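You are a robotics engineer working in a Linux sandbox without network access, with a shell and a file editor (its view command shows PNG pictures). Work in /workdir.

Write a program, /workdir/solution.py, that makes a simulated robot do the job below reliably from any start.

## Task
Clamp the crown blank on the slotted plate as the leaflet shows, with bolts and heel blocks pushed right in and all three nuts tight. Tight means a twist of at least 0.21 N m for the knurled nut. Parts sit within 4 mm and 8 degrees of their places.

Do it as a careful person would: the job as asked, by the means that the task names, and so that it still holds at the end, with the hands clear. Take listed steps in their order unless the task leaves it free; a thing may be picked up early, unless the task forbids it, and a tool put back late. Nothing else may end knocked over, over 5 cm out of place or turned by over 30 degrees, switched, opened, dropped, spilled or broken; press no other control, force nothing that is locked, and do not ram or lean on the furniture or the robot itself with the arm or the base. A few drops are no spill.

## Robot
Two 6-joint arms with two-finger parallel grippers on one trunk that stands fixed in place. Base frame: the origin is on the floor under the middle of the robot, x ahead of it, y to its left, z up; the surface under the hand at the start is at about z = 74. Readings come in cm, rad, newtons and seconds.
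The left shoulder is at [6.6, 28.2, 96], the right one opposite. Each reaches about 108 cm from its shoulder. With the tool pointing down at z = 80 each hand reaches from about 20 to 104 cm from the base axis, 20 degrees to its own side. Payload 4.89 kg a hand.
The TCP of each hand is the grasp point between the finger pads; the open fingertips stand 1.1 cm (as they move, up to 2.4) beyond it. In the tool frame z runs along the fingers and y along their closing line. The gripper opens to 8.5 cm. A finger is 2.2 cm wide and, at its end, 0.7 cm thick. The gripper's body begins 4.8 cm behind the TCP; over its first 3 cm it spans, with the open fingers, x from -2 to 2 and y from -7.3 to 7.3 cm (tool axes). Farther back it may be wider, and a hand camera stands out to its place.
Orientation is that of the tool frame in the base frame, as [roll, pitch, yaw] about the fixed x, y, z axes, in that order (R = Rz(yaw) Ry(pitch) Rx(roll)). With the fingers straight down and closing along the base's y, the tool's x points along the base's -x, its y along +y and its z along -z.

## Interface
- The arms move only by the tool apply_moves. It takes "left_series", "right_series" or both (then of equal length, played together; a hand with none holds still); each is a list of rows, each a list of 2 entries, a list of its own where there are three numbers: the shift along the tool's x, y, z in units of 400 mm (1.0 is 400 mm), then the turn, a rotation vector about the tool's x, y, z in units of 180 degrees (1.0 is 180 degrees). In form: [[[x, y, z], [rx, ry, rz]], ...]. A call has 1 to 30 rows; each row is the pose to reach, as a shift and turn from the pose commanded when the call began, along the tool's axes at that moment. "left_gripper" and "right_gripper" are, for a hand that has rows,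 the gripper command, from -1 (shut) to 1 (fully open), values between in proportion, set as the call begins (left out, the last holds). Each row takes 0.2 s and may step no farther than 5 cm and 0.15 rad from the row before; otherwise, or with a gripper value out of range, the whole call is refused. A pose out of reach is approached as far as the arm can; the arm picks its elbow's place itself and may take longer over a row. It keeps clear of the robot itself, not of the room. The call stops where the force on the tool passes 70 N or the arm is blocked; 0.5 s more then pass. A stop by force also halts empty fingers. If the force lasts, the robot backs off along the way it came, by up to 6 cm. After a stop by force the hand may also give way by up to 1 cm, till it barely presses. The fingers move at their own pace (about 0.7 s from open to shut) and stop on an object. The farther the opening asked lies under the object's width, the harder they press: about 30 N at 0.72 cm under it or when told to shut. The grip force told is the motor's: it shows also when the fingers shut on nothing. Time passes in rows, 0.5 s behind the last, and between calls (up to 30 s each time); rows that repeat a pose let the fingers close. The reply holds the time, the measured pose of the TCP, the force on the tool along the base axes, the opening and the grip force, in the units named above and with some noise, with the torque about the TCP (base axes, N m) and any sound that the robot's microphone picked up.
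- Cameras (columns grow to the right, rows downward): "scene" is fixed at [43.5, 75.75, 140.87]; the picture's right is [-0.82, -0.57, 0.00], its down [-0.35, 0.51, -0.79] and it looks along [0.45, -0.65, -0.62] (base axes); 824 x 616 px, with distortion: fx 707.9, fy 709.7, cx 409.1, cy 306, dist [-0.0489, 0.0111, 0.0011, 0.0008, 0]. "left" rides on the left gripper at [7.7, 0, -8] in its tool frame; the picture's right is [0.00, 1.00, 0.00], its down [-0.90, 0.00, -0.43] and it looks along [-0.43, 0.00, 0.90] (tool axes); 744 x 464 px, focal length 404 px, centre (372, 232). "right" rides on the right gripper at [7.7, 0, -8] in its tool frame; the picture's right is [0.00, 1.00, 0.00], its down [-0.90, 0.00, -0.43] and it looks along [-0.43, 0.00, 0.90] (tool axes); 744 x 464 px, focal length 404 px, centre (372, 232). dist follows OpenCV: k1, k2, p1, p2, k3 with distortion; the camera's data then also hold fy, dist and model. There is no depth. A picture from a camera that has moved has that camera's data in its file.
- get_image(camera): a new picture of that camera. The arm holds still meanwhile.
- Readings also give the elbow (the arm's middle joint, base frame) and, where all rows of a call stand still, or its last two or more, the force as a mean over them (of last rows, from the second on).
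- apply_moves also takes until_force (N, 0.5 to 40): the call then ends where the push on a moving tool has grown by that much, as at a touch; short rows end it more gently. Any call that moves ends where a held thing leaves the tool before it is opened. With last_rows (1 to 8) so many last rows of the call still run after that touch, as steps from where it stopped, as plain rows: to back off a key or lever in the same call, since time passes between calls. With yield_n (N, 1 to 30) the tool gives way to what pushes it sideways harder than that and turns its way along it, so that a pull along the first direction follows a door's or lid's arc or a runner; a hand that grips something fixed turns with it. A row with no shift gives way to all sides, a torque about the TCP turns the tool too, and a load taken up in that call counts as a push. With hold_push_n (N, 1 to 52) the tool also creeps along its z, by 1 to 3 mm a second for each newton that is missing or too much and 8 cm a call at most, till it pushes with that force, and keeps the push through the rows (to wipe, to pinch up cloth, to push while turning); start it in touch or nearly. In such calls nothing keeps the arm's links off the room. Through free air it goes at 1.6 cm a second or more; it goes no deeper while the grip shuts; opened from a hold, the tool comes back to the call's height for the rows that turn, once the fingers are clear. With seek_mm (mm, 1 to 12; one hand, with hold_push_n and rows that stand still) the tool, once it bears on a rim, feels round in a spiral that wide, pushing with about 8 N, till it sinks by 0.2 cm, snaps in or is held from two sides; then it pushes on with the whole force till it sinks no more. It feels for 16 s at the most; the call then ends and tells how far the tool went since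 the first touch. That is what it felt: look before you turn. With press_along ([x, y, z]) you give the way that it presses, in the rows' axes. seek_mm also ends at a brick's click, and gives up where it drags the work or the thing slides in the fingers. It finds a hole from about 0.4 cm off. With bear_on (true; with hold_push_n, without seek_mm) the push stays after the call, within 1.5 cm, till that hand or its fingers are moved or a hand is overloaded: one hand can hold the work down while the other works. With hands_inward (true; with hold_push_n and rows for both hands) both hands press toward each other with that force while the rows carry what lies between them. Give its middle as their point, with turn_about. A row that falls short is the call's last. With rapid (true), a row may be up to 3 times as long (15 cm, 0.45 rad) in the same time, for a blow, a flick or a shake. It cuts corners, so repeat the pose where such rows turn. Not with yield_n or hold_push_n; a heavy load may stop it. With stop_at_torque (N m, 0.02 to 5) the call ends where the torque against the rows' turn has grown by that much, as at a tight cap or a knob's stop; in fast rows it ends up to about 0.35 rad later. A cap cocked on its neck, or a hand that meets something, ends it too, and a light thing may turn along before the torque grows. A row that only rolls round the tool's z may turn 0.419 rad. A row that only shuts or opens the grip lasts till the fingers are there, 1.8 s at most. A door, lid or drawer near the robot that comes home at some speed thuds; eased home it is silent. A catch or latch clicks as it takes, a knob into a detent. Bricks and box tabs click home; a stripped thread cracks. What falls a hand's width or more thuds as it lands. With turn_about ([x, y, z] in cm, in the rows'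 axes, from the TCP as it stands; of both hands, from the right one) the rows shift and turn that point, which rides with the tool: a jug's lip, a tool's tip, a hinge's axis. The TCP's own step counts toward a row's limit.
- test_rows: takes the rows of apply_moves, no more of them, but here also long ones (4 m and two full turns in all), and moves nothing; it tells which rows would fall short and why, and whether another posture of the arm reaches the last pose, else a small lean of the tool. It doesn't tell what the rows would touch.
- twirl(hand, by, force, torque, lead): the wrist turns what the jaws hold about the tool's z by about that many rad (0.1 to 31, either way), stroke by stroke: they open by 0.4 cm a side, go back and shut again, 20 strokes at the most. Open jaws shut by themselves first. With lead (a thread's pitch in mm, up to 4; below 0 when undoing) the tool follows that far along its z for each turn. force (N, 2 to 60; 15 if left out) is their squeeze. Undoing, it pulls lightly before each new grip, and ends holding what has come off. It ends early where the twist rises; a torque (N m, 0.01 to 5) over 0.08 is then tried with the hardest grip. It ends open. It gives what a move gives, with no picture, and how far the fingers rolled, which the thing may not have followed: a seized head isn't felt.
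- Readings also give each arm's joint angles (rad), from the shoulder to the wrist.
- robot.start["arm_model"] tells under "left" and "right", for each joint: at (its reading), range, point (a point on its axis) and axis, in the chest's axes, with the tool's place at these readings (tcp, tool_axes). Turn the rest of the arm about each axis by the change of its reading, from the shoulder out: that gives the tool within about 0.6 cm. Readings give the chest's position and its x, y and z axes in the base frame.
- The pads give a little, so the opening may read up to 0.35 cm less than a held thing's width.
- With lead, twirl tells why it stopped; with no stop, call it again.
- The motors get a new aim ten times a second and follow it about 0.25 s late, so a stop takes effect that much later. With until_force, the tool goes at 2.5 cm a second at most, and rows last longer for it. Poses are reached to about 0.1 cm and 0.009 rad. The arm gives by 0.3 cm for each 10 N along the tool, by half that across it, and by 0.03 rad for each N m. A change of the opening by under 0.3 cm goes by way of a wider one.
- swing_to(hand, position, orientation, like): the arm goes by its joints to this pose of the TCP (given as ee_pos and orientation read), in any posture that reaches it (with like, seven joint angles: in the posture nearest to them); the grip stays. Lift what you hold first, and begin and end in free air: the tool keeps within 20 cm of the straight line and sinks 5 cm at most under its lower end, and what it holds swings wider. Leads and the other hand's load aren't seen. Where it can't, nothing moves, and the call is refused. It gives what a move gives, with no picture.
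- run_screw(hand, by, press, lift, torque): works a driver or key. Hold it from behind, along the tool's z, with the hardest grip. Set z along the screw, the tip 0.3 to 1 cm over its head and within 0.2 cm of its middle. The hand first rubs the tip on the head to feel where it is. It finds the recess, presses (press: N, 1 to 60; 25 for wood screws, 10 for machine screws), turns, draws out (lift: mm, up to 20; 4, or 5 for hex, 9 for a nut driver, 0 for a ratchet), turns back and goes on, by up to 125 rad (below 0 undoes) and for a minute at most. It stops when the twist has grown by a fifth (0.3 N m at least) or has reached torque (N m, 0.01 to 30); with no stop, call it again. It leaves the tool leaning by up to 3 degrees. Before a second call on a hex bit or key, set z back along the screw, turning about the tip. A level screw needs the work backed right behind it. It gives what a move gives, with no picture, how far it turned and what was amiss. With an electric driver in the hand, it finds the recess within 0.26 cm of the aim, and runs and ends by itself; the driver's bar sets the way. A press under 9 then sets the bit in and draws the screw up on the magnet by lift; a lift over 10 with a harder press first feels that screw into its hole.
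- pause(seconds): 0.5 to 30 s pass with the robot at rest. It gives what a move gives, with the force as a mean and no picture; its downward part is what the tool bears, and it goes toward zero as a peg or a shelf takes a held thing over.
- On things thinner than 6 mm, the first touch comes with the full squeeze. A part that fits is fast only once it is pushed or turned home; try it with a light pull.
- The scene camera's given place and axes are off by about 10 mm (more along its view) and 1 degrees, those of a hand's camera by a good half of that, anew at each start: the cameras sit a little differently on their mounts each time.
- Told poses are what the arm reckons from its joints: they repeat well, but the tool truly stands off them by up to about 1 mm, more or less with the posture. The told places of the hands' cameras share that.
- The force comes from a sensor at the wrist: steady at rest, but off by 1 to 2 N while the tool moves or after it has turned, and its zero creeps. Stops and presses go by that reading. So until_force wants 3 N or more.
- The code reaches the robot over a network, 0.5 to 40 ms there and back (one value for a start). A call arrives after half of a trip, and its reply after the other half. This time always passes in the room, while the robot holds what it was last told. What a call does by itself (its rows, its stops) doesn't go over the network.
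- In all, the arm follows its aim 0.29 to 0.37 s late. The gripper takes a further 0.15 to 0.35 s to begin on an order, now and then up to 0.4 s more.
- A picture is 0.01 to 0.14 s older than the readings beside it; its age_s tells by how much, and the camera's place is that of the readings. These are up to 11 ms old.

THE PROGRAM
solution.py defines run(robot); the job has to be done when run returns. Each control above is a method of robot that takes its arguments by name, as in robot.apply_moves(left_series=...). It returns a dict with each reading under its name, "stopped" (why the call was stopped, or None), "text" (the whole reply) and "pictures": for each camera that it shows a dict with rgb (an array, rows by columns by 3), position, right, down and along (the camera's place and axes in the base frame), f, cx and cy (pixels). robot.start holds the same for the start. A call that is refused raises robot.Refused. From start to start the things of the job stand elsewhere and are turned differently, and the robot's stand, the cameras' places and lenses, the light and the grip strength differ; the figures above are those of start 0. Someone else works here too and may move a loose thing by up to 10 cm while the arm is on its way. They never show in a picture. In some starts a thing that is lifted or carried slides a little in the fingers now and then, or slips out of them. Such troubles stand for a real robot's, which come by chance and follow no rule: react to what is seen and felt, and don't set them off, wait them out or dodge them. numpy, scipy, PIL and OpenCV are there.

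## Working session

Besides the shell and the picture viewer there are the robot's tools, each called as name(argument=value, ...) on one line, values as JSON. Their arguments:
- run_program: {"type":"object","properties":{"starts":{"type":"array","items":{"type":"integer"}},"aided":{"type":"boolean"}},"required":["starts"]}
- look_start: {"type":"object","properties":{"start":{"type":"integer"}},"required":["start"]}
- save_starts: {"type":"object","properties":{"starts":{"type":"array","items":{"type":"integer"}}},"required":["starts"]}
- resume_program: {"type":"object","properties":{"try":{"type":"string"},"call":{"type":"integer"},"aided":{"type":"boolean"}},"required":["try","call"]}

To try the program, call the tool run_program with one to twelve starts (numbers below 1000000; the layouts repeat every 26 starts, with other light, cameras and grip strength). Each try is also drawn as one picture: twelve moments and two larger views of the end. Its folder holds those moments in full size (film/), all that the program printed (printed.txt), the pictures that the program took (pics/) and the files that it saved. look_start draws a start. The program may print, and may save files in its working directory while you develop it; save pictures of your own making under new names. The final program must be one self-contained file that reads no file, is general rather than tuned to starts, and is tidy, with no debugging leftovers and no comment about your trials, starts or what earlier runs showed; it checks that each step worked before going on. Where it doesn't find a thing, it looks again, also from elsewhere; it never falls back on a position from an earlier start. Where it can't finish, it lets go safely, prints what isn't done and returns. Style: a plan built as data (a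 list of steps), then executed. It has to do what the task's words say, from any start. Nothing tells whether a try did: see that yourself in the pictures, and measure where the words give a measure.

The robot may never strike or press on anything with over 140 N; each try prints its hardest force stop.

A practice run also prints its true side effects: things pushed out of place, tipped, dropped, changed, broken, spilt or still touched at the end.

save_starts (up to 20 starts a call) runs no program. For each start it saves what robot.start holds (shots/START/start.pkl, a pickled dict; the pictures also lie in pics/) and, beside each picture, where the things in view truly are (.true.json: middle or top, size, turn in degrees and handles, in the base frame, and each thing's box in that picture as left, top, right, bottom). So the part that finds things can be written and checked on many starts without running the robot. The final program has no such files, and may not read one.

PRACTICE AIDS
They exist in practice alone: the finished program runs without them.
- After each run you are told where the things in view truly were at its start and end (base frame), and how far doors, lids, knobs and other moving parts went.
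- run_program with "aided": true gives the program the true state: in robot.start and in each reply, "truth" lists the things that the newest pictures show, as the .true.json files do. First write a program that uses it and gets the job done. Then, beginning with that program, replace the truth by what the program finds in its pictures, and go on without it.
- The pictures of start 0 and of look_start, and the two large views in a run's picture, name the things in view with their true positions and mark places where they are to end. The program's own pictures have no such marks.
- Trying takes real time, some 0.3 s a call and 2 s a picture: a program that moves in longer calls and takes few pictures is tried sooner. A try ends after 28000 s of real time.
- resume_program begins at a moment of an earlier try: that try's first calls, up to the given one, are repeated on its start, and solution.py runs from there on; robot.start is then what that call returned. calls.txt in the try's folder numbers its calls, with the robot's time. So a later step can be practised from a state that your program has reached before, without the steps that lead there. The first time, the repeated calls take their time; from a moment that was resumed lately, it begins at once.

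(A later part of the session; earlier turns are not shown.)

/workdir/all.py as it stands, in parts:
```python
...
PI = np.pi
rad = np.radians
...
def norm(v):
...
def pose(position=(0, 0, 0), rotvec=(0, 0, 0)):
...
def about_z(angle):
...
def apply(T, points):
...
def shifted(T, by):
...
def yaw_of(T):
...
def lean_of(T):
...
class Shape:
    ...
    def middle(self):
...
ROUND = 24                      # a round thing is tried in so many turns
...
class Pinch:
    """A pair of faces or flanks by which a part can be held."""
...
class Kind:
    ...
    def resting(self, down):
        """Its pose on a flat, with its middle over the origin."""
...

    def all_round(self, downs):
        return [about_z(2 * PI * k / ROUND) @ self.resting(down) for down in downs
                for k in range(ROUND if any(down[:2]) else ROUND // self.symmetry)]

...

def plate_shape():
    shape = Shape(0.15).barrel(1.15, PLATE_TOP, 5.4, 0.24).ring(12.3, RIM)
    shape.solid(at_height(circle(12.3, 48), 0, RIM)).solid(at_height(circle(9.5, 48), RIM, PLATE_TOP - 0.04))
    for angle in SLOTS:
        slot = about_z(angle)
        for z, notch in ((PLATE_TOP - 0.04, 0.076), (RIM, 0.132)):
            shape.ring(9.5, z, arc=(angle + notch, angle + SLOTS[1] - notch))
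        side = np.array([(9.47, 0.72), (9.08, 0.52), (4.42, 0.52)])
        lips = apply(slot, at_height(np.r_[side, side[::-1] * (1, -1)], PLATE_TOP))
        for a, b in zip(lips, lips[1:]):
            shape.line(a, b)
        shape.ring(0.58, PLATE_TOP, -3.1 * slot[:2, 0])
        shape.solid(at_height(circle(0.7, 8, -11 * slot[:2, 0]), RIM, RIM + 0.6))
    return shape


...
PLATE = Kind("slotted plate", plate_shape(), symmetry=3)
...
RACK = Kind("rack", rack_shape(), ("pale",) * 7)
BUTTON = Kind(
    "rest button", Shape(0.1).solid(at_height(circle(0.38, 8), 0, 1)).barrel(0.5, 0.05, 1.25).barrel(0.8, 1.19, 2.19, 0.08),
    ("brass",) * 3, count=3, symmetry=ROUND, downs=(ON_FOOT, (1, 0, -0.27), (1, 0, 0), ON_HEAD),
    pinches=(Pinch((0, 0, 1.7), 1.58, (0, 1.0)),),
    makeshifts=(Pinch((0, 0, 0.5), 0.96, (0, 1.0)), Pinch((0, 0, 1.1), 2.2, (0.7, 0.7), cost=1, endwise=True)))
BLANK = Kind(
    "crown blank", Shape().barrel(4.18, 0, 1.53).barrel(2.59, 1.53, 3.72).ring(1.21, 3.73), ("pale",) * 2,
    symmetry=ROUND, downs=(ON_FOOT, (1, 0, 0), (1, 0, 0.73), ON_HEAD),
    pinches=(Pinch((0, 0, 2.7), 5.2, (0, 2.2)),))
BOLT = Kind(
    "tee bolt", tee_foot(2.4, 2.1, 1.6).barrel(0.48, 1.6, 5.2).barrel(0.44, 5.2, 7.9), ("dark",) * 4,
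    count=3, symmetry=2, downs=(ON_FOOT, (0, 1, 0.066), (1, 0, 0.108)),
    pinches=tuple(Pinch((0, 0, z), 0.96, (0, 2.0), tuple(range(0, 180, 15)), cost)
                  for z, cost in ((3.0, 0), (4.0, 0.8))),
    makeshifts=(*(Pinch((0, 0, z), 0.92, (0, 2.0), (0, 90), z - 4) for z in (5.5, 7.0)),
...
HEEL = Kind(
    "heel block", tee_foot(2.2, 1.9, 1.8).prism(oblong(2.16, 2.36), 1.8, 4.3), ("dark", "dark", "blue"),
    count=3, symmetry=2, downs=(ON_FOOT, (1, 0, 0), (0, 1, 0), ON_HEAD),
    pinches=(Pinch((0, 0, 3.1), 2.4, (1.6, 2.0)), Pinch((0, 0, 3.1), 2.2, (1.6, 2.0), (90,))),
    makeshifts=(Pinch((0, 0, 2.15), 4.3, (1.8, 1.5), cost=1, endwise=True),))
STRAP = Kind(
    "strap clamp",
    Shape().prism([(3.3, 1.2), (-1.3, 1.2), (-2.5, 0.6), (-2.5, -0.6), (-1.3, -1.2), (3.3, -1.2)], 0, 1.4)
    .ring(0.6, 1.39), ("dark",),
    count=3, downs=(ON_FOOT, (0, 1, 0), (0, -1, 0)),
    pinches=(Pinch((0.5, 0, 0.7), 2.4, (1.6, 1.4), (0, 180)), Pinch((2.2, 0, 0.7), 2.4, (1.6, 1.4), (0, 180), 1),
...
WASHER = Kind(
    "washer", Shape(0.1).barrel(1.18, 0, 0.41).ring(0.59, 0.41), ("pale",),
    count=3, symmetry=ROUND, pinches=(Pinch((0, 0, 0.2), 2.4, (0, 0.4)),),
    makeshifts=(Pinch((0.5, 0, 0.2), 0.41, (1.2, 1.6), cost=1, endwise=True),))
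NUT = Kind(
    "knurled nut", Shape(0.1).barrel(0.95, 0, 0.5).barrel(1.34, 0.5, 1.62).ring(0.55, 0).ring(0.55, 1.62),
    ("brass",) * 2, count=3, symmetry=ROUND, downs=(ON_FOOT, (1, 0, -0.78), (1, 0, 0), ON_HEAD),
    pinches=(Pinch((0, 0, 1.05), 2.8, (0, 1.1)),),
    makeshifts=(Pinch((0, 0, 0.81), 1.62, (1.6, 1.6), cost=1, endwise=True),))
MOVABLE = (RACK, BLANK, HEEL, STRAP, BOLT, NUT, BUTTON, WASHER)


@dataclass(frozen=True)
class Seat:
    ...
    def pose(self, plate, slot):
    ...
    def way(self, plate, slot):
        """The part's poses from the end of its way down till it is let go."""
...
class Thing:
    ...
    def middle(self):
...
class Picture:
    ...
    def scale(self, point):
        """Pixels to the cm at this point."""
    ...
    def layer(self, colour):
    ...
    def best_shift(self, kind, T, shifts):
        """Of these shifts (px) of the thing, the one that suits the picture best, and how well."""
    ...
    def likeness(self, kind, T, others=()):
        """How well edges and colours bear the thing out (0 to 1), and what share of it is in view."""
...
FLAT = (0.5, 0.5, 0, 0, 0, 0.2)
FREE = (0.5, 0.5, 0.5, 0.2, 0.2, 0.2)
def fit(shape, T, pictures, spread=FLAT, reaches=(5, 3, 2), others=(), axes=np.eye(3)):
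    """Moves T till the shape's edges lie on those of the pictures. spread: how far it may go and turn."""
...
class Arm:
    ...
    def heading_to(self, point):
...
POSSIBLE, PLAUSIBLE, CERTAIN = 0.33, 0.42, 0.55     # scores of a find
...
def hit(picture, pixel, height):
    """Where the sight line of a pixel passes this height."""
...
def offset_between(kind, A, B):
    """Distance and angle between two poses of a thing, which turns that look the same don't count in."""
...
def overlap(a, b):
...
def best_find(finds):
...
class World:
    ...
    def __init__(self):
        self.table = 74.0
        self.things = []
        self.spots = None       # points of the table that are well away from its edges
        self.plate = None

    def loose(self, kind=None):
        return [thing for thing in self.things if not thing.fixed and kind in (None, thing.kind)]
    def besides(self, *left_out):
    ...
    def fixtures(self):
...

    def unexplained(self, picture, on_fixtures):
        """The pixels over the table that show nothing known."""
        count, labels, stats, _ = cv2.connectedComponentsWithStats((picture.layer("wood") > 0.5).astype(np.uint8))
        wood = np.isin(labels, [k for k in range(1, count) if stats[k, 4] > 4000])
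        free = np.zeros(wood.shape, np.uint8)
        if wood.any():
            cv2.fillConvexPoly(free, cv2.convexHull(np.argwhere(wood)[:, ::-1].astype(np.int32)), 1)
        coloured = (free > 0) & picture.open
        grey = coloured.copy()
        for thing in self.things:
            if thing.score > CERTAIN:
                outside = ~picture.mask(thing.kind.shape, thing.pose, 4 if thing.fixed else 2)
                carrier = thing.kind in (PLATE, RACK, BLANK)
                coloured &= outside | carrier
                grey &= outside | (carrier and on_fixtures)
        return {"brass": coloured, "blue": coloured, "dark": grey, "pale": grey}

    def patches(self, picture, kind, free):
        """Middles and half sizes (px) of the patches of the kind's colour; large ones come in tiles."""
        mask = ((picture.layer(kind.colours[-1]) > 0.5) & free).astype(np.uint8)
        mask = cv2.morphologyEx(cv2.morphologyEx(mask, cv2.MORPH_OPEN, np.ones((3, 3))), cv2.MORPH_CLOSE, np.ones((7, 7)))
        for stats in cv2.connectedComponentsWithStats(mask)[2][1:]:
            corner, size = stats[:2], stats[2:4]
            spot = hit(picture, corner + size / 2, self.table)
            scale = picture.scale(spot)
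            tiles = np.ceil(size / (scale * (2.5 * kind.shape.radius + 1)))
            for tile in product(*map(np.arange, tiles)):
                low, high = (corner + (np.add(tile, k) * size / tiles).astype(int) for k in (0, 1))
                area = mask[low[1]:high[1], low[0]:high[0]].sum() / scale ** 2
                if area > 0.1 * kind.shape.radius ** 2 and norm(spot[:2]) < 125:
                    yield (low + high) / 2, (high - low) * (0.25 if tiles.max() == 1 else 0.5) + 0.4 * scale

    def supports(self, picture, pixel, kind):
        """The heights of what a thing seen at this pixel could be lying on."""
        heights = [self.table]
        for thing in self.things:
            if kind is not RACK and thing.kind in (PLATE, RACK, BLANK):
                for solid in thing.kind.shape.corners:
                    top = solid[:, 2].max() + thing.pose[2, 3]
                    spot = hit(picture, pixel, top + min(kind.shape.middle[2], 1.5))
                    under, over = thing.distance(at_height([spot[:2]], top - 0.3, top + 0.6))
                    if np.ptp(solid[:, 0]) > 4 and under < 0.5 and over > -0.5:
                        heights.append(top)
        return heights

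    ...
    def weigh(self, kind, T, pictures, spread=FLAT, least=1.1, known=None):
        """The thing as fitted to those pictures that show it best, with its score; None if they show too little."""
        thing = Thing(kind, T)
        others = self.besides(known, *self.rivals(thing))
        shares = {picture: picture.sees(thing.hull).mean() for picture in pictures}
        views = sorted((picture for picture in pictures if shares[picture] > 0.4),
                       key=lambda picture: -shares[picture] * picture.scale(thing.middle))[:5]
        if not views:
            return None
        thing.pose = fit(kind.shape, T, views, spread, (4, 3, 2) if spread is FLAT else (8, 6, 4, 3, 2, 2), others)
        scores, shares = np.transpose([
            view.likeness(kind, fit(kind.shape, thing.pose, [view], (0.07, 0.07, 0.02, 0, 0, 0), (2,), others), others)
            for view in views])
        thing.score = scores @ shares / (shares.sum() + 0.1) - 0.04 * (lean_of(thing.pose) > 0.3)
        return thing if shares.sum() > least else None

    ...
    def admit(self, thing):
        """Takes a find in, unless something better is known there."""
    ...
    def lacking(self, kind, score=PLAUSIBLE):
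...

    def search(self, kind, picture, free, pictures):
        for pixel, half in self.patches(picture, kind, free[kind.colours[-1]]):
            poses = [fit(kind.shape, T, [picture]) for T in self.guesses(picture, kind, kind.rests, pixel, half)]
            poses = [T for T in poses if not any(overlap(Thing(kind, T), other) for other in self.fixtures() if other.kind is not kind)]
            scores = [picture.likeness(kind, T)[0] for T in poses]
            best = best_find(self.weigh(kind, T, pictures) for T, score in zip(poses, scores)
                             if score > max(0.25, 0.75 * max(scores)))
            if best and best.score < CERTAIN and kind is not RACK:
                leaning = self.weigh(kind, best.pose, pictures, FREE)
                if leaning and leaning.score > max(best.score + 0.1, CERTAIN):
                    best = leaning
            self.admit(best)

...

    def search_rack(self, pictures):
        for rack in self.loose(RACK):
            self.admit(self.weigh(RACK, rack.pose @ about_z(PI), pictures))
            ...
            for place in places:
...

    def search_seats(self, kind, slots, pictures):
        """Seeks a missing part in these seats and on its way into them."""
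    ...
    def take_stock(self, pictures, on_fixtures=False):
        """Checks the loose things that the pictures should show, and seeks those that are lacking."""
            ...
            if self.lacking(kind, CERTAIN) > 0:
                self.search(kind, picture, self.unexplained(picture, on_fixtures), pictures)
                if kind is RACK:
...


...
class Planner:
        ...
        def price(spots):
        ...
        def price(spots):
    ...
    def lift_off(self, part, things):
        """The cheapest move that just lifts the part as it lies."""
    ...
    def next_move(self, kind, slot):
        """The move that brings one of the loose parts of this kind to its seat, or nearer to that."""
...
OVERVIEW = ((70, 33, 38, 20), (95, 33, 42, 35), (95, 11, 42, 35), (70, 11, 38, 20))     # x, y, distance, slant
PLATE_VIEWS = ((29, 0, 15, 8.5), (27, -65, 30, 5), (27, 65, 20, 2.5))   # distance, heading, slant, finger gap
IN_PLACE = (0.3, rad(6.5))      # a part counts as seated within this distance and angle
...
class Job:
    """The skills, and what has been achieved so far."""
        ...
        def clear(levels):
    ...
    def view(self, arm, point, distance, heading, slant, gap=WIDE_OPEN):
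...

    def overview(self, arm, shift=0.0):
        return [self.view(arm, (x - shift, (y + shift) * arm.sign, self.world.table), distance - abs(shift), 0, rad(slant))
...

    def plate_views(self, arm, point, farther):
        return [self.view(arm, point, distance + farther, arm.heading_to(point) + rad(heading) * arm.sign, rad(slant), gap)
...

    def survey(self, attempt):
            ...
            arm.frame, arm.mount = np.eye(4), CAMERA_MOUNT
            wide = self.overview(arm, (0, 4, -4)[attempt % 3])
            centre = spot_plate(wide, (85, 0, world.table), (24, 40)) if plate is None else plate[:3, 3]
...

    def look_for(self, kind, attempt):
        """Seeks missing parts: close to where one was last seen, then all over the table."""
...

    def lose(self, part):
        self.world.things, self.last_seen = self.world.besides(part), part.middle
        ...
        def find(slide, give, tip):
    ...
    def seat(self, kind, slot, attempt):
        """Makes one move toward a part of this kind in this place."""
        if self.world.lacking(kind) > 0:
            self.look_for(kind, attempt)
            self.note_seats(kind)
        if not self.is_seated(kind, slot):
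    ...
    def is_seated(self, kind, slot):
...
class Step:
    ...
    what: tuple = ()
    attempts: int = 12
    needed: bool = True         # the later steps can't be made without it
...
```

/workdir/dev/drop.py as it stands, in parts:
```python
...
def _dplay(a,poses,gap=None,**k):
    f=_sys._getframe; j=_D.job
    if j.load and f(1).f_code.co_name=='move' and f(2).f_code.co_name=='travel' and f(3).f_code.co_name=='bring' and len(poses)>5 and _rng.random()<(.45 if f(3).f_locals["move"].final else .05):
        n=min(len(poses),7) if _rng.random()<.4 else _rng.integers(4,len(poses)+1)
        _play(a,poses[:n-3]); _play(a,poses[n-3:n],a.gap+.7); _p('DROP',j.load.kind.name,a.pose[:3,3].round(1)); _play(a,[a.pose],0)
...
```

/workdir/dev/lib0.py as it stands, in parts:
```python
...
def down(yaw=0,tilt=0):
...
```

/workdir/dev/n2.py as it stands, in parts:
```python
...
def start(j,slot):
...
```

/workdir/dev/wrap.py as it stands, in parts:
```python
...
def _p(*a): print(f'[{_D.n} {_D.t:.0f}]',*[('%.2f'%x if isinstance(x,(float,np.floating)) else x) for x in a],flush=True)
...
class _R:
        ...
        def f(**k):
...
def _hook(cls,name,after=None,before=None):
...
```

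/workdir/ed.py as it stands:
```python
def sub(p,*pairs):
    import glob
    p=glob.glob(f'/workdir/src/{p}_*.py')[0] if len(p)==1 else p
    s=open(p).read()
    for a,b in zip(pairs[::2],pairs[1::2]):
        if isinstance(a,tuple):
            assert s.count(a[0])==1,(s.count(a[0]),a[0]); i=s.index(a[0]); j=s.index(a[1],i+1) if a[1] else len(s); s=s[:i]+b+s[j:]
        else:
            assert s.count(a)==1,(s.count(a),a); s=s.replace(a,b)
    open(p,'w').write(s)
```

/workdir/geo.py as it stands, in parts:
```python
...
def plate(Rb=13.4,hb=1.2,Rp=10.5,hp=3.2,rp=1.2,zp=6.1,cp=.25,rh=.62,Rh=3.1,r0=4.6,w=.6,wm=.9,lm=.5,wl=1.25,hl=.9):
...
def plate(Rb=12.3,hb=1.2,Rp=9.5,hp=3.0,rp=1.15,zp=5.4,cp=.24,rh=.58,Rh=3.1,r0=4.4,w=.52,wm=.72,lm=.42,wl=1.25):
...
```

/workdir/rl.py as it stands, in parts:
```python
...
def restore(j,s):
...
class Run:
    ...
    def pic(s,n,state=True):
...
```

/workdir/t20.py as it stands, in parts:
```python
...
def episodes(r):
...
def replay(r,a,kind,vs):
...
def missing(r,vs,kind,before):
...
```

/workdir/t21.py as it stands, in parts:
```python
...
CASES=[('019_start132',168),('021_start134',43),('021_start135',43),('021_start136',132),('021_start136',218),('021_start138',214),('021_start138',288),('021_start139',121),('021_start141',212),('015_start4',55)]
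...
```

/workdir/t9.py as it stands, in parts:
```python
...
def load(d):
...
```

```bash
cd /workdir && cat > /tmp/x.py <<'E'
import sys; sys.path.insert(0,'.')
from t21 import *
for (d,a),x in ((CASES[0],(418.5,188)),(CASES[8],(114,85))):
    r=Run(d); _,kind,vs=next(e for e in episodes(r) if e[0]==a); pics=[r.pic(n) for n in vs[:3]]; restore(r.job,r.states[a][1]); w=r.job.world; m=missing(r,vs,kind,w.things); c=np.array(m[0][1])
    Ts=[shifted(T,c-apply(T,kind.shape.middle)) for T in kind.rests+kind.slants if abs(np.degrees(lean_of(T))-m[0][2])<3]
    t=best_find(w.weigh(kind,T,pics,FREE) for T in Ts); p=pics[0]; x=np.array(x); s=p.scale(c); half=[.8*kind.shape.radius*s]*2
    shifts=np.array(list(product(*(np.arange(-h,h,.22*s) for h in half)))); F=[]
    for rest in kind.rests+kind.slants:
        mid=apply(rest,kind.shape.middle); sh,me=p.best_shift(kind,shifted(rest,hit(p,x,74+mid[2])-mid),shifts); T=shifted(rest,hit(p,x+sh,74+mid[2])-mid)
        o=offset_between(kind,T,t.pose); F.append((me,np.degrees(lean_of(T)),o[0],np.degrees(o[1])))
    F=np.array(sorted(F,reverse=True)); print(F[:6]); i=np.flatnonzero((F[:,2]<.8)&(F[:,3]<20)); print(i,F[i])
E
python3 /tmp/x.py
```

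```text
[[ 1.44 20.    3.83 87.86]
 [ 1.32 20.    3.53 78.14]
 [ 1.32 20.    4.04 98.67]
 [ 1.29 20.    3.65 82.92]
 [ 1.28 20.    3.65 80.91]
 [ 1.27 20.    3.39 69.97]]
[22 39] [[ 1.16 80.    0.62  8.33]
 [ 1.1  80.    0.35  6.76]]
[[  1.3  120.     1.41   7.49]
 [  1.27 126.13   1.4    3.77]
 [  1.21 120.     2.05  17.62]
 [  1.18  80.     3.12 128.03]
 [  1.18 100.     2.75  51.97]
 [  1.17 126.13   2.73  15.83]]
[ 7 78 92] [[  1.16 120.     0.53  10.74]
 [  1.05 126.13   0.13   8.33]
 [  1.05 140.     0.45  15.52]]
```

```bash
cd /workdir && python3 - <<'E'
from ed import sub
sub('c',('    def all_round(self, downs):','def plate_shape'),'''    def all_round(self, down):
        return [about_z(2 * PI * k / ROUND) @ self.resting(down)
                for k in range(ROUND if any(down[:2]) else ROUND // self.symmetry)]

    @cached_property
    def rests(self):
        return [rest for down in self.downs for rest in self.all_round(down)]

    @cached_property
    def slants(self):
        """What may point down when it leans on something."""
        sides = [(1, 0), (0, 1), (-1, 0)][:max(1, 4 - self.symmetry)]
        return tuple((x, y, -1 / np.tan(lean)) for (x, y), lean in product(sides, rad(range(20, 180, 20))))


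''')
sub('f',('    def search(self, kind, picture, free, pictures):','    def search_rack'),'''    def sift(self, kind, guesses, picture, pictures, spread=FLAT):
        """Fits the guesses to their picture, weighs the likelier ones against all pictures and admits the best."""
        finds = [Thing(kind, fit(kind.shape, T, [picture], spread)) for T in guesses]
        finds = [replace(find, score=picture.likeness(kind, find.pose)[0]) for find in finds
                 if not any(overlap(find, other) for other in self.fixtures() if other.fixed or kind is not RACK)]
        finds = [find for find in finds if find.score > max(0.25, 0.75 * best_find(finds).score)]
        self.hints += finds
        self.admit(best_find(self.weigh(kind, find.pose, pictures, spread) for find in finds))

    def search(self, kind, picture, pictures, on_fixtures):
        for pixel, half in self.patches(picture, kind, on_fixtures):
            self.sift(kind, self.guesses(picture, kind, kind.rests, pixel, half), picture, pictures)

    def search_aslant(self, kind, picture, pictures):
        """The slow search for a part that leans on something or is half hidden."""
        for pixel, half in self.patches(picture, kind, True):
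            half = np.maximum(half, 0.8 * kind.shape.radius * picture.scale(hit(picture, pixel, self.table)))
            rounds = (about_z(yaw_of(picture.camera)) @ kind.all_round(down) for down in kind.downs + kind.slants)
            if self.lacking(kind, CERTAIN) > 0:
                guesses = [T for rests in rounds for T in self.guesses(picture, kind, rests, pixel, half)[:2]]
                self.sift(kind, guesses, picture, pictures, FREE)

''',
'self.search(kind, picture, self.unexplained(picture, on_fixtures), pictures)','self.search(kind, picture, pictures, on_fixtures)',
('    def unexplained(self','        mask = cv2.morphologyEx(cv2'),'''    def unexplained(self, picture, on_fixtures):
        """The pixels over the table that show nothing known, with or without those of things that parts can lie on."""
        count, labels, stats, _ = cv2.connectedComponentsWithStats((picture.layer("wood") > 0.5).astype(np.uint8))
        wood = np.isin(labels, [k for k in range(1, count) if stats[k, 4] > 4000])
        table = np.zeros(wood.shape, np.uint8)
        if wood.any():
            cv2.fillConvexPoly(table, cv2.convexHull(np.argwhere(wood)[:, ::-1].astype(np.int32)), 1)
        free = (table > 0) & picture.open
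        for thing in self.things:
            if thing.score > CERTAIN and not (on_fixtures and thing.kind in CARRIERS):
                free &= ~picture.mask(thing.kind.shape, thing.pose, 4 if thing.fixed else 2)
        return free

    def patches(self, picture, kind, on_fixtures):
        """Middles and half sizes (px) of the patches of the kind's colour; large ones come in tiles."""
        colour = kind.colours[-1]
        free = self.unexplained(picture, on_fixtures or colour in ("brass", "blue"))
        mask = ((picture.layer(colour) > 0.5) & free).astype(np.uint8)
''',
'if kind is not RACK and thing.kind in (PLATE, RACK, BLANK):','if kind is not RACK and thing.kind in CARRIERS:',
'''        self.plate = None
''','''        self.plate = None
        self.hints = []         # finds that a single picture gave
''',
'- 0.04 * (lean_of(thing.pose) > 0.3)','- 0.04 * (lean_of(thing.pose) > 0.3 or spread is FREE)')
sub('c','MOVABLE = (RACK, BLANK, HEEL, STRAP, BOLT, NUT, BUTTON, WASHER)\n','MOVABLE = (RACK, BLANK, HEEL, STRAP, BOLT, NUT, BUTTON, WASHER)\nCARRIERS = (PLATE, RACK, BLANK)\n')
sub('h',('    def overview(self','    def plate_views'),'''    def overview(self, arm, views, shift):
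        return [self.view(arm, (x - shift, (y + shift) * arm.sign, self.world.table), distance - abs(shift), 0, rad(slant))
                for x, y, distance, slant in views]

''','wide = self.overview(arm, (0, 4, -4)[attempt % 3])','wide = self.overview(arm, OVERVIEW, (0, 4, -4)[attempt % 3])',
'PLATE_VIEWS =','NEAR_EDGE = ((61, 11, 38, 10), (61, 33, 38, 10))\nPLATE_VIEWS =',
('    def look_for(self','    def lose('),'''    def arms_near(self, point):
        return sorted(self.arms, key=lambda arm: norm(arm.base - point) - 15 * (arm is self.planner.active))

    def look_round(self, kind, point, attempt):
        """Seeks missing parts in close pictures of this place, the quick ways first. Tells whether none is missing then."""
        world, arm, point = self.world, self.arms_near(point)[0], np.r_[point[:2], self.world.table + 1]
        pictures = [self.view(arm, point, distance, arm.heading_to(point) + turn + 0.2 * (attempt % 3 - 1), slant)
                    for distance, turn, slant in ((30, 0, 0.3), (25, -0.96, 0.5), (25, 0.96, 0.5))]
        for on_fixtures in (False, True):
            world.take_stock(pictures, on_fixtures)
            world.search_seats(kind, [slot for slot in range(kind.count) if not self.is_seated(kind, slot)], pictures)
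            if world.lacking(kind, CERTAIN) <= 0:
                return True
        for picture in pictures:
            world.search_aslant(kind, picture, pictures)
        return world.lacking(kind) <= 0

    def look_for(self, kind, attempt):
        """Seeks missing parts: where one was last seen, all over the table, and where something looked like one."""
        world, pictures = self.world, []
        visited = [world.plate.middle if self.last_seen is None else self.last_seen]
        if self.look_round(kind, visited[0], attempt):
            return
        for arm in self.arms_near(visited[0]):
            pictures = self.overview(arm, OVERVIEW + NEAR_EDGE, (4, -4, 0)[attempt % 3]) + pictures
            world.take_stock(pictures)
            if world.lacking(kind, CERTAIN) <= 0:
                return
            known = np.array(visited + [part.middle for part in world.loose() if part.score > CERTAIN])
            hint = best_find(hint for hint in world.hints if hint.kind is kind and norm(known - hint.middle).min() > 3)
            visited.append((hint or world.plate).middle)
            if self.look_round(kind, visited[-1], attempt):
                return

''','''        if self.world.lacking(kind) > 0:
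            self.look_for''','''        if self.world.lacking(kind) > 0:
            self.world.hints.clear()
            self.look_for''')
E
cat > t23.py <<'E'
from t21 import *
for d,a in [CASES[int(i)] for i in sys.argv[1:]]:
    r=Run(d); _,kind,vs=next(e for e in episodes(r) if e[0]==a); restore(r.job,r.states[a][1]); m=missing(r,vs,kind,r.job.world.things)
    new,pics,used,t,before=replay(r,a,kind,vs[:3]); h=best_find(x for x in r.job.world.hints if x.kind is kind)
    print(d,m,'%.0fs'%t,[(x.kind.name,str(x.middle.round(1)),round(np.degrees(lean_of(x.pose))),float(x.score.round(2))) for x in new],'hint',h and (h.middle,h.score),flush=True)
E
(timeout 570 python3 t23.py 0 1 2 3 6 8 > /tmp/b1.txt 2>&1 & timeout 570 python3 -u t23.py 4 7 > /tmp/b2.txt 2>&1; wait); cat /tmp/b1.txt /tmp/b2.txt | sed 's/array//g'
```

```text
019_start132 [(0, [81.8, 11.9, 75.5], 80)] 21s [('tee bolt', '[81.8 11.9 75.6]', 81, 0.57)] hint (([79.43, 11.35, 77.91]), np.float64(0.6147787873443824))
021_start134 [(0, [67.1, -20.3, 74.8], 90)] 3s [] hint (([ 67.19, -20.29,  74.58]), np.float64(0.6920097113672558))
021_start135 [(0, [76.3, -1.2, 77.7], 131)] 6s [('rest button', '[76.5 -1.3 77.9]', 133, 0.69)] hint (([76.47, -1.29, 78.08]), np.float64(0.7450129159051522))
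021_start136 [(0, [61.7, -6.6, 75.1], 180)] 2s [] hint (([61.71, -6.51, 75.17]), np.float64(0.8255774712206299))
021_start138 [(0, [62.1, 14.9, 74.8], 90)] 7s [('rest button', '[62.1 14.9 74.8]', 90, 0.43)] hint (([62.08, 14.83, 74.62]), np.float64(0.5864692747726615))
021_start141 [(0, [80.9, -28.9, 77.1], 126)] 269s [('crown blank', '[ 80.9 -28.9  77.2]', 126, 0.47)] hint (([ 80.88, -28.9 ,  77.29]), np.float64(0.6475252835834859))
021_start136 [(0, [78.6, -3.0, 80.0], 19)] 52s [('crown blank', '[78.7 -2.9 80.1]', 18, 0.73)] hint (([79.19, -2.94, 80.05]), np.float64(0.40460433924090106))
021_start139 [(0, [79.1, -3.7, 77.4], 23)] 68s [('crown blank', '[79.2 -3.6 77.5]', 23, 0.75)] hint (([79.26, -3.64, 77.45]), np.float64(0.8189000927397749))
```

```bash
cd /workdir && cat > t24.py <<'E'
from t21 import *
def desc(m):
    a=m.start@m.grip.tool; b=m.way[0]@m.grip.tool; t=lambda T:np.degrees(np.arctan2(-T[2,0],-T[2,2]))
    return '%s%s %s cost %.1f tilt(%d,%d) w %.1f from %s lean %d to %s lean %d'%(m.part.kind.name,'' if m.final else '~' if m.wiped else '*',m.arm.side[0].upper(),m.cost,round(t(a)),round(t(b)),m.grip.width,m.part.middle.round(1),np.degrees(lean_of(m.part.pose)),m.way[-1][:3,3].round(1),np.degrees(lean_of(m.way[-1])))
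def chain(j,kind):
    slot=next(s for s in (1,2,0)[-kind.count:] if (kind,s) not in j.seated)
    for k in range(6):
        t=time.process_time()
        try: mv=j.planner.next_move(kind,slot)
        except Setback as e: print('    ',e); return False
        print('    ',desc(mv),'%.0fs'%(time.process_time()-t),flush=True)
        if mv.final: return True
        mv.part.pose=mv.way[-1]
        if kind is BLANK and lean_of(mv.part.pose)<.8: mv.part.pose=pose(np.r_[mv.part.middle[:2],j.world.table]) if not mv.wiped else mv.part.pose
if __name__=='__main__':
  for d,a in [CASES[int(i)] for i in sys.argv[1:]]:
    r=Run(d); _,kind,vs=next(e for e in episodes(r) if e[0]==a); pics=[r.pic(n) for n in vs[:3]]; restore(r.job,r.states[a][1]); w=r.job.world; m=missing(r,vs,kind,w.things); c=np.array(m[0][1])
    l=rad(m[0][2]); Ts=[shifted(T,c-apply(T,kind.shape.middle)) for s in ((1,0),(0,1)) for T in kind.all_round((*s,-1/np.tan(l)))]
    t=best_find(w.weigh(kind,T,pics,FREE) for T in Ts); w.things=w.besides(*w.loose(kind))+[t]
    print(d,m,t.score); chain(r.job,kind)
E
timeout 570 python3 t24.py 0 2 4 7 8; cat t18.py
```

```text
019_start132 [(0, [81.8, 11.9, 75.5], 80)] 0.5754461591202297
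     tee bolt* L cost 3.0 tilt(-9,5) w 2.4 from [81.8 11.9 75.6] lean 80 to [67.4 24.  75. ] lean 93 51s
     tee bolt* L cost 7.4 tilt(45,-49) w 1.0 from [63.5 24.  74.7] lean 93 to [63.5  4.5 74. ] lean 0 7s
     tee bolt L cost 0.4 tilt(0,0) w 1.0 from [63.5  4.5 78. ] lean 0 to [77.4 -1.  75.2] lean 0 0s
021_start135 [(0, [76.3, -1.2, 77.7], 131)] 0.6906886717542069
     rest button* L cost 5.3 tilt(-55,3) w 1.0 from [76.5 -1.3 77.8] lean 132 to [67.  10.8 74.6] lean 74 3s
     rest button L cost 5.4 tilt(-33,42) w 1.6 from [68.  10.5 74.9] lean 74 to [81.6  1.6 76.3] lean 0 1s
021_start136 [(0, [78.6, -3.0, 80.0], 19)] 0.7288222352000893
     crown blank L cost 0.7 tilt(11,-7) w 5.2 from [78.7 -2.9 80.1] lean 18 to [83.1 -0.9 78.1] lean 0 0s
021_start139 [(0, [79.1, -3.7, 77.4], 23)] 0.7567410321851793
     crown blank L cost 0.7 tilt(-9,14) w 5.2 from [79.2 -3.6 77.5] lean 23 to [83.1  9.1 78.1] lean 0 0s
021_start141 [(0, [80.9, -28.9, 77.1], 126)] 0.47959081692388866
     crown blank* R cost 2.0 tilt(27,-10) w 5.2 from [ 80.9 -29.   77.2] lean 126 to [ 65.3 -11.5  78.2] lean 90 0s
     crown blank R cost 5.0 tilt(41,-49) w 5.2 from [ 63.5 -12.   78.2] lean 90 to [83.  -6.1 78. ] lean 0 0s
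# planner test: every kind x every down x random places; perfect execution
from rl import *
rng=np.random.default_rng(int(sys.argv[2]) if len(sys.argv)>2 else 0)
RS=[Run(d) for d in ('018_start104','018_start115','018_start113')]
for kind in [k for k in SEATS if any(w in k.name for w in sys.argv[1].split(','))]:
  for down in kind.downs:
    out=[]
    for trial in range(9):
        r=RS[trial%3]; j=r.job; ns=[k for k,v in r.states.items() if kind.name in v[0] and 'seat' in v[0]]
        restore(j,r.states[ns[-1]][1]); w=j.world; slot=[s for s in range(kind.count) if (kind,s) not in j.seated][0]
        p=w.loose(kind)[0]
        while 1:
            spot=np.array([rng.uniform(57,103),rng.uniform(-52,52),w.table])
            p.pose=shifted(about_z(rng.uniform(0,7))@kind.resting(down),spot)
            if min(t.distance(p.hull).min() for t in w.besides(p))>.8: break
        s=''; t0=time.time()
        for k in range(7):
            try: m=j.planner.next_move(kind,slot)
            except Setback: s+='X(%d,%d)'%tuple(spot[:2]); break
            s+=m.arm.side[0] if m.part is p else 'o'; m.part.pose=m.way[-1]; j.planner.active=m.arm
            if m.final: break
        else: s+='LOOP'
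        out.append(s+('/%ds'%(time.time()-t0) if time.time()-t0>10 else ''))
    print(kind.name,down,' '.join(out),flush=True)
```

```bash
cd /workdir && (timeout 570 python3 t18.py blank > /tmp/b1.txt 2>&1 & timeout 570 python3 t18.py nut,button > /tmp/b2.txt 2>&1; wait); cat /tmp/b1.txt /tmp/b2.txt
```

```text
crown blank (0, 0, -1) l l r l l r r r l
crown blank (1, 0, 0) l l rr lllllllLOOP/23s ll l l l l
crown blank (1, 0, 0.73) rr rrrrrrX(97,-28)/27s rr rr rrrrrrrLOOP/26s lllllllLOOP/18s rr ll rX(102,-19)
crown blank (0, 0, 1) lllllllLOOP/18s llllllX(101,44)/16s lllllllLOOP/16s rrrrrrrLOOP/17s rrrrrrrLOOP/16s lllllllLOOP/15s rrrrrrrLOOP/14s rrrrrrrLOOP/13s rrrrrrrLOOP/13s
rest button (0, 0, -1) r l l r l l l l l
rest button (1, 0, -0.27) ll rr l rl lr l ll lr rlll/63s
rest button (1, 0, 0) ll rrr lll lllllllLOOP/91s lr ll ll rr ll
rest button (0, 0, 1) lrl rrr rrl lll rrr llll lrl rrr rrl
knurled nut (0, 0, -1) l l l l l r l r r
knurled nut (1, 0, -0.78) l l l l r rr l r l
knurled nut (1, 0, 0) l l ll l l ll l r ll
knurled nut (0, 0, 1) lr lll rrr rrr rl lll lr rrr rrr
```

```bash
cd /workdir && python3 - <<'E'
from ed import sub
sub('c','''    pinches=(Pinch((0, 0, 2.7), 5.2, (0, 2.2)),))''','''    pinches=(Pinch((0, 0, 2.7), 5.2, (0, 2.2)),),
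    makeshifts=(Pinch((3.4, 0, 0.77), 1.53, (1.4, 2.0), cost=2, endwise=True), Pinch((0, 0, 0.77), 8.36, (0, 1.5), cost=3)))''')
sub('t18.py',"s+=m.arm.side[0] if m.part is p else 'o';","log.append(desc(m)); s+=m.arm.side[0] if m.part is p else 'o';","s=''; t0","s=''; log=[]; t0","else: s+='LOOP'","else: s+='LOOP'; print(*log[:4],sep='\\n')","from rl import *","from t24 import *")
E
(timeout 570 python3 t18.py blank > /tmp/b1.txt 2>&1 & timeout 570 python3 t18.py button > /tmp/b2.txt 2>&1; wait); cat /tmp/b1.txt /tmp/b2.txt
```

```text
crown blank (0, 0, -1) l l r l l r r r l
crown blank~ L cost 3.5 tilt(24,24) w 0.0 from [99.7 48.7 78.2] lean 90 to [97.8 45.5 78.2] lean 90
crown blank~ L cost 3.3 tilt(-24,-24) w 0.0 from [99.7 45.7 78.2] lean 90 to [97.8 48.5 78.2] lean 90
crown blank~ L cost 3.5 tilt(24,24) w 0.0 from [99.7 48.7 78.2] lean 90 to [97.8 45.5 78.2] lean 90
crown blank~ L cost 3.3 tilt(-24,-24) w 0.0 from [99.7 45.7 78.2] lean 90 to [97.8 48.5 78.2] lean 90
crown blank (1, 0, 0) l l rr lllllllLOOP/34s ll l l l l
crown blank~ L cost 3.0 tilt(0,0) w 0.0 from [79.5 49.6 77.2] lean 126 to [81.3 51.8 78.3] lean 126
crown blank~ L cost 2.7 tilt(0,0) w 0.0 from [82.3 50.7 77.2] lean 126 to [84.  53.  78.3] lean 126
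crown blank~ L cost 2.7 tilt(0,0) w 0.0 from [85.  51.8 77.2] lean 126 to [81.3 51.8 78.3] lean 126
crown blank~ L cost 2.7 tilt(0,0) w 0.0 from [82.3 50.7 77.2] lean 126 to [84.  53.  78.3] lean 126
crown blank (1, 0, 0.73) rr rll rr rr rll lllllllLOOP/26s rr ll rrr
crown blank (0, 0, 1) lrr lll lrr rrr rrr rrr lrr rrr rrr
rest button (0, 0, -1) r l l r l l l l l
rest button (1, 0, -0.27) ll rr l rl lr l ll lr rlll/56s
rest button~ L cost 0.6 tilt(12,12) w 0.0 from [96.7 50.  74.8] lean 90 to [92.7 49.6 74.8] lean 90
rest button~ L cost 0.2 tilt(0,0) w 0.0 from [93.7 50.  74.8] lean 90 to [91.6 52.4 74.8] lean 90
rest button~ L cost 0.2 tilt(0,0) w 0.0 from [92.6 52.8 74.8] lean 90 to [90.4 55.1 74.8] lean 90
rest button~ L cost 0.2 tilt(0,0) w 0.0 from [91.4 55.6 74.8] lean 90 to [89.3 57.9 74.8] lean 90
rest button (1, 0, 0) ll rrr lll lllllllLOOP/88s lr ll ll rr ll
rest button (0, 0, 1) lrl rrr rrl lll rrr llll lrl rrr rrl
```

```bash
cd /workdir && python3 - <<'E'
from ed import sub
sub('g','''        def price(spots):
            return 0.1 * np.min([norm((spots - arm.base)[:, :2]) for arm in self.arms], 0)
''','''        def price(spots):
            return 0.1 * norm((spots - arm.base)[:, :2])
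        arm = self.lift_off(part, self.world.besides(part)).arm
''','''30 + 3 * along[0])
''','''30 + 3 * along[0])
            onward += norm(self.world.spots - part.middle - 3 * along).min() / 3
''')
E
(timeout 570 python3 t18.py blank > /tmp/b1.txt 2>&1 & timeout 570 python3 t18.py button > /tmp/b2.txt 2>&1; wait); cat /tmp/b1.txt /tmp/b2.txt
```

```text
crown blank (0, 0, -1) l l r l l r r r l
crown blank (1, 0, 0) l l rr ll ll l l l l
crown blank (1, 0, 0.73) rr rrr rr ll rrr ll rr ll rrr
crown blank (0, 0, 1) lll lll lll rrr rrr rrr lrr rrr rrr
rest button (0, 0, -1) r l l r l l l l l
rest button (1, 0, -0.27) ll rr l rl lr l ll lr rlll/46s
rest button (1, 0, 0) ll rrr lll lll lr ll ll rr ll
rest button (0, 0, 1) lrl rrr rrl lll rrr llll lrl rrr rrl
```

```bash
cd /workdir && python3 - <<'E'
from ed import sub
sub('i','attempts: int = 12','attempts: int = 20')
sub('dev/drop.py','(.45 if f(3).f_locals["move"].final else .05)','((.6 if j.load.kind is BLANK else .3) if f(3).f_locals["move"].final else .03)','_rng.random()<.4 else','_rng.random()<.25 else')
E
cat >> dev/drop.py <<'E'
_nf=[0]; _lf=Job.look_for
def _lf2(j,kind,attempt):
    _lf(j,kind,attempt); _nf[0]=_nf[0]+1 if not j.world.loose(kind) else 0
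    if _nf[0]>=3: raise _Stop
Job.look_for=_lf2
E
cat >> dev/wrap.py <<'E'
_hook(World,'search_aslant',lambda r,b,w,kind,*a:b[1]>0 and _p(' aslant %.0fs'%(_tm.process_time()-b[0]),w.lacking(kind),['%s %d %.2f'%(t.middle.round(1),np.degrees(lean_of(t.pose)),t.score) for t in w.loose(kind) if t.score<CERTAIN or lean_of(t.pose)>.1]),lambda w,kind,*a:(_tm.process_time(),w.lacking(kind,CERTAIN)))
E
python3 mk.py stop="run the" exp=drop
```

```text
(no output)
```

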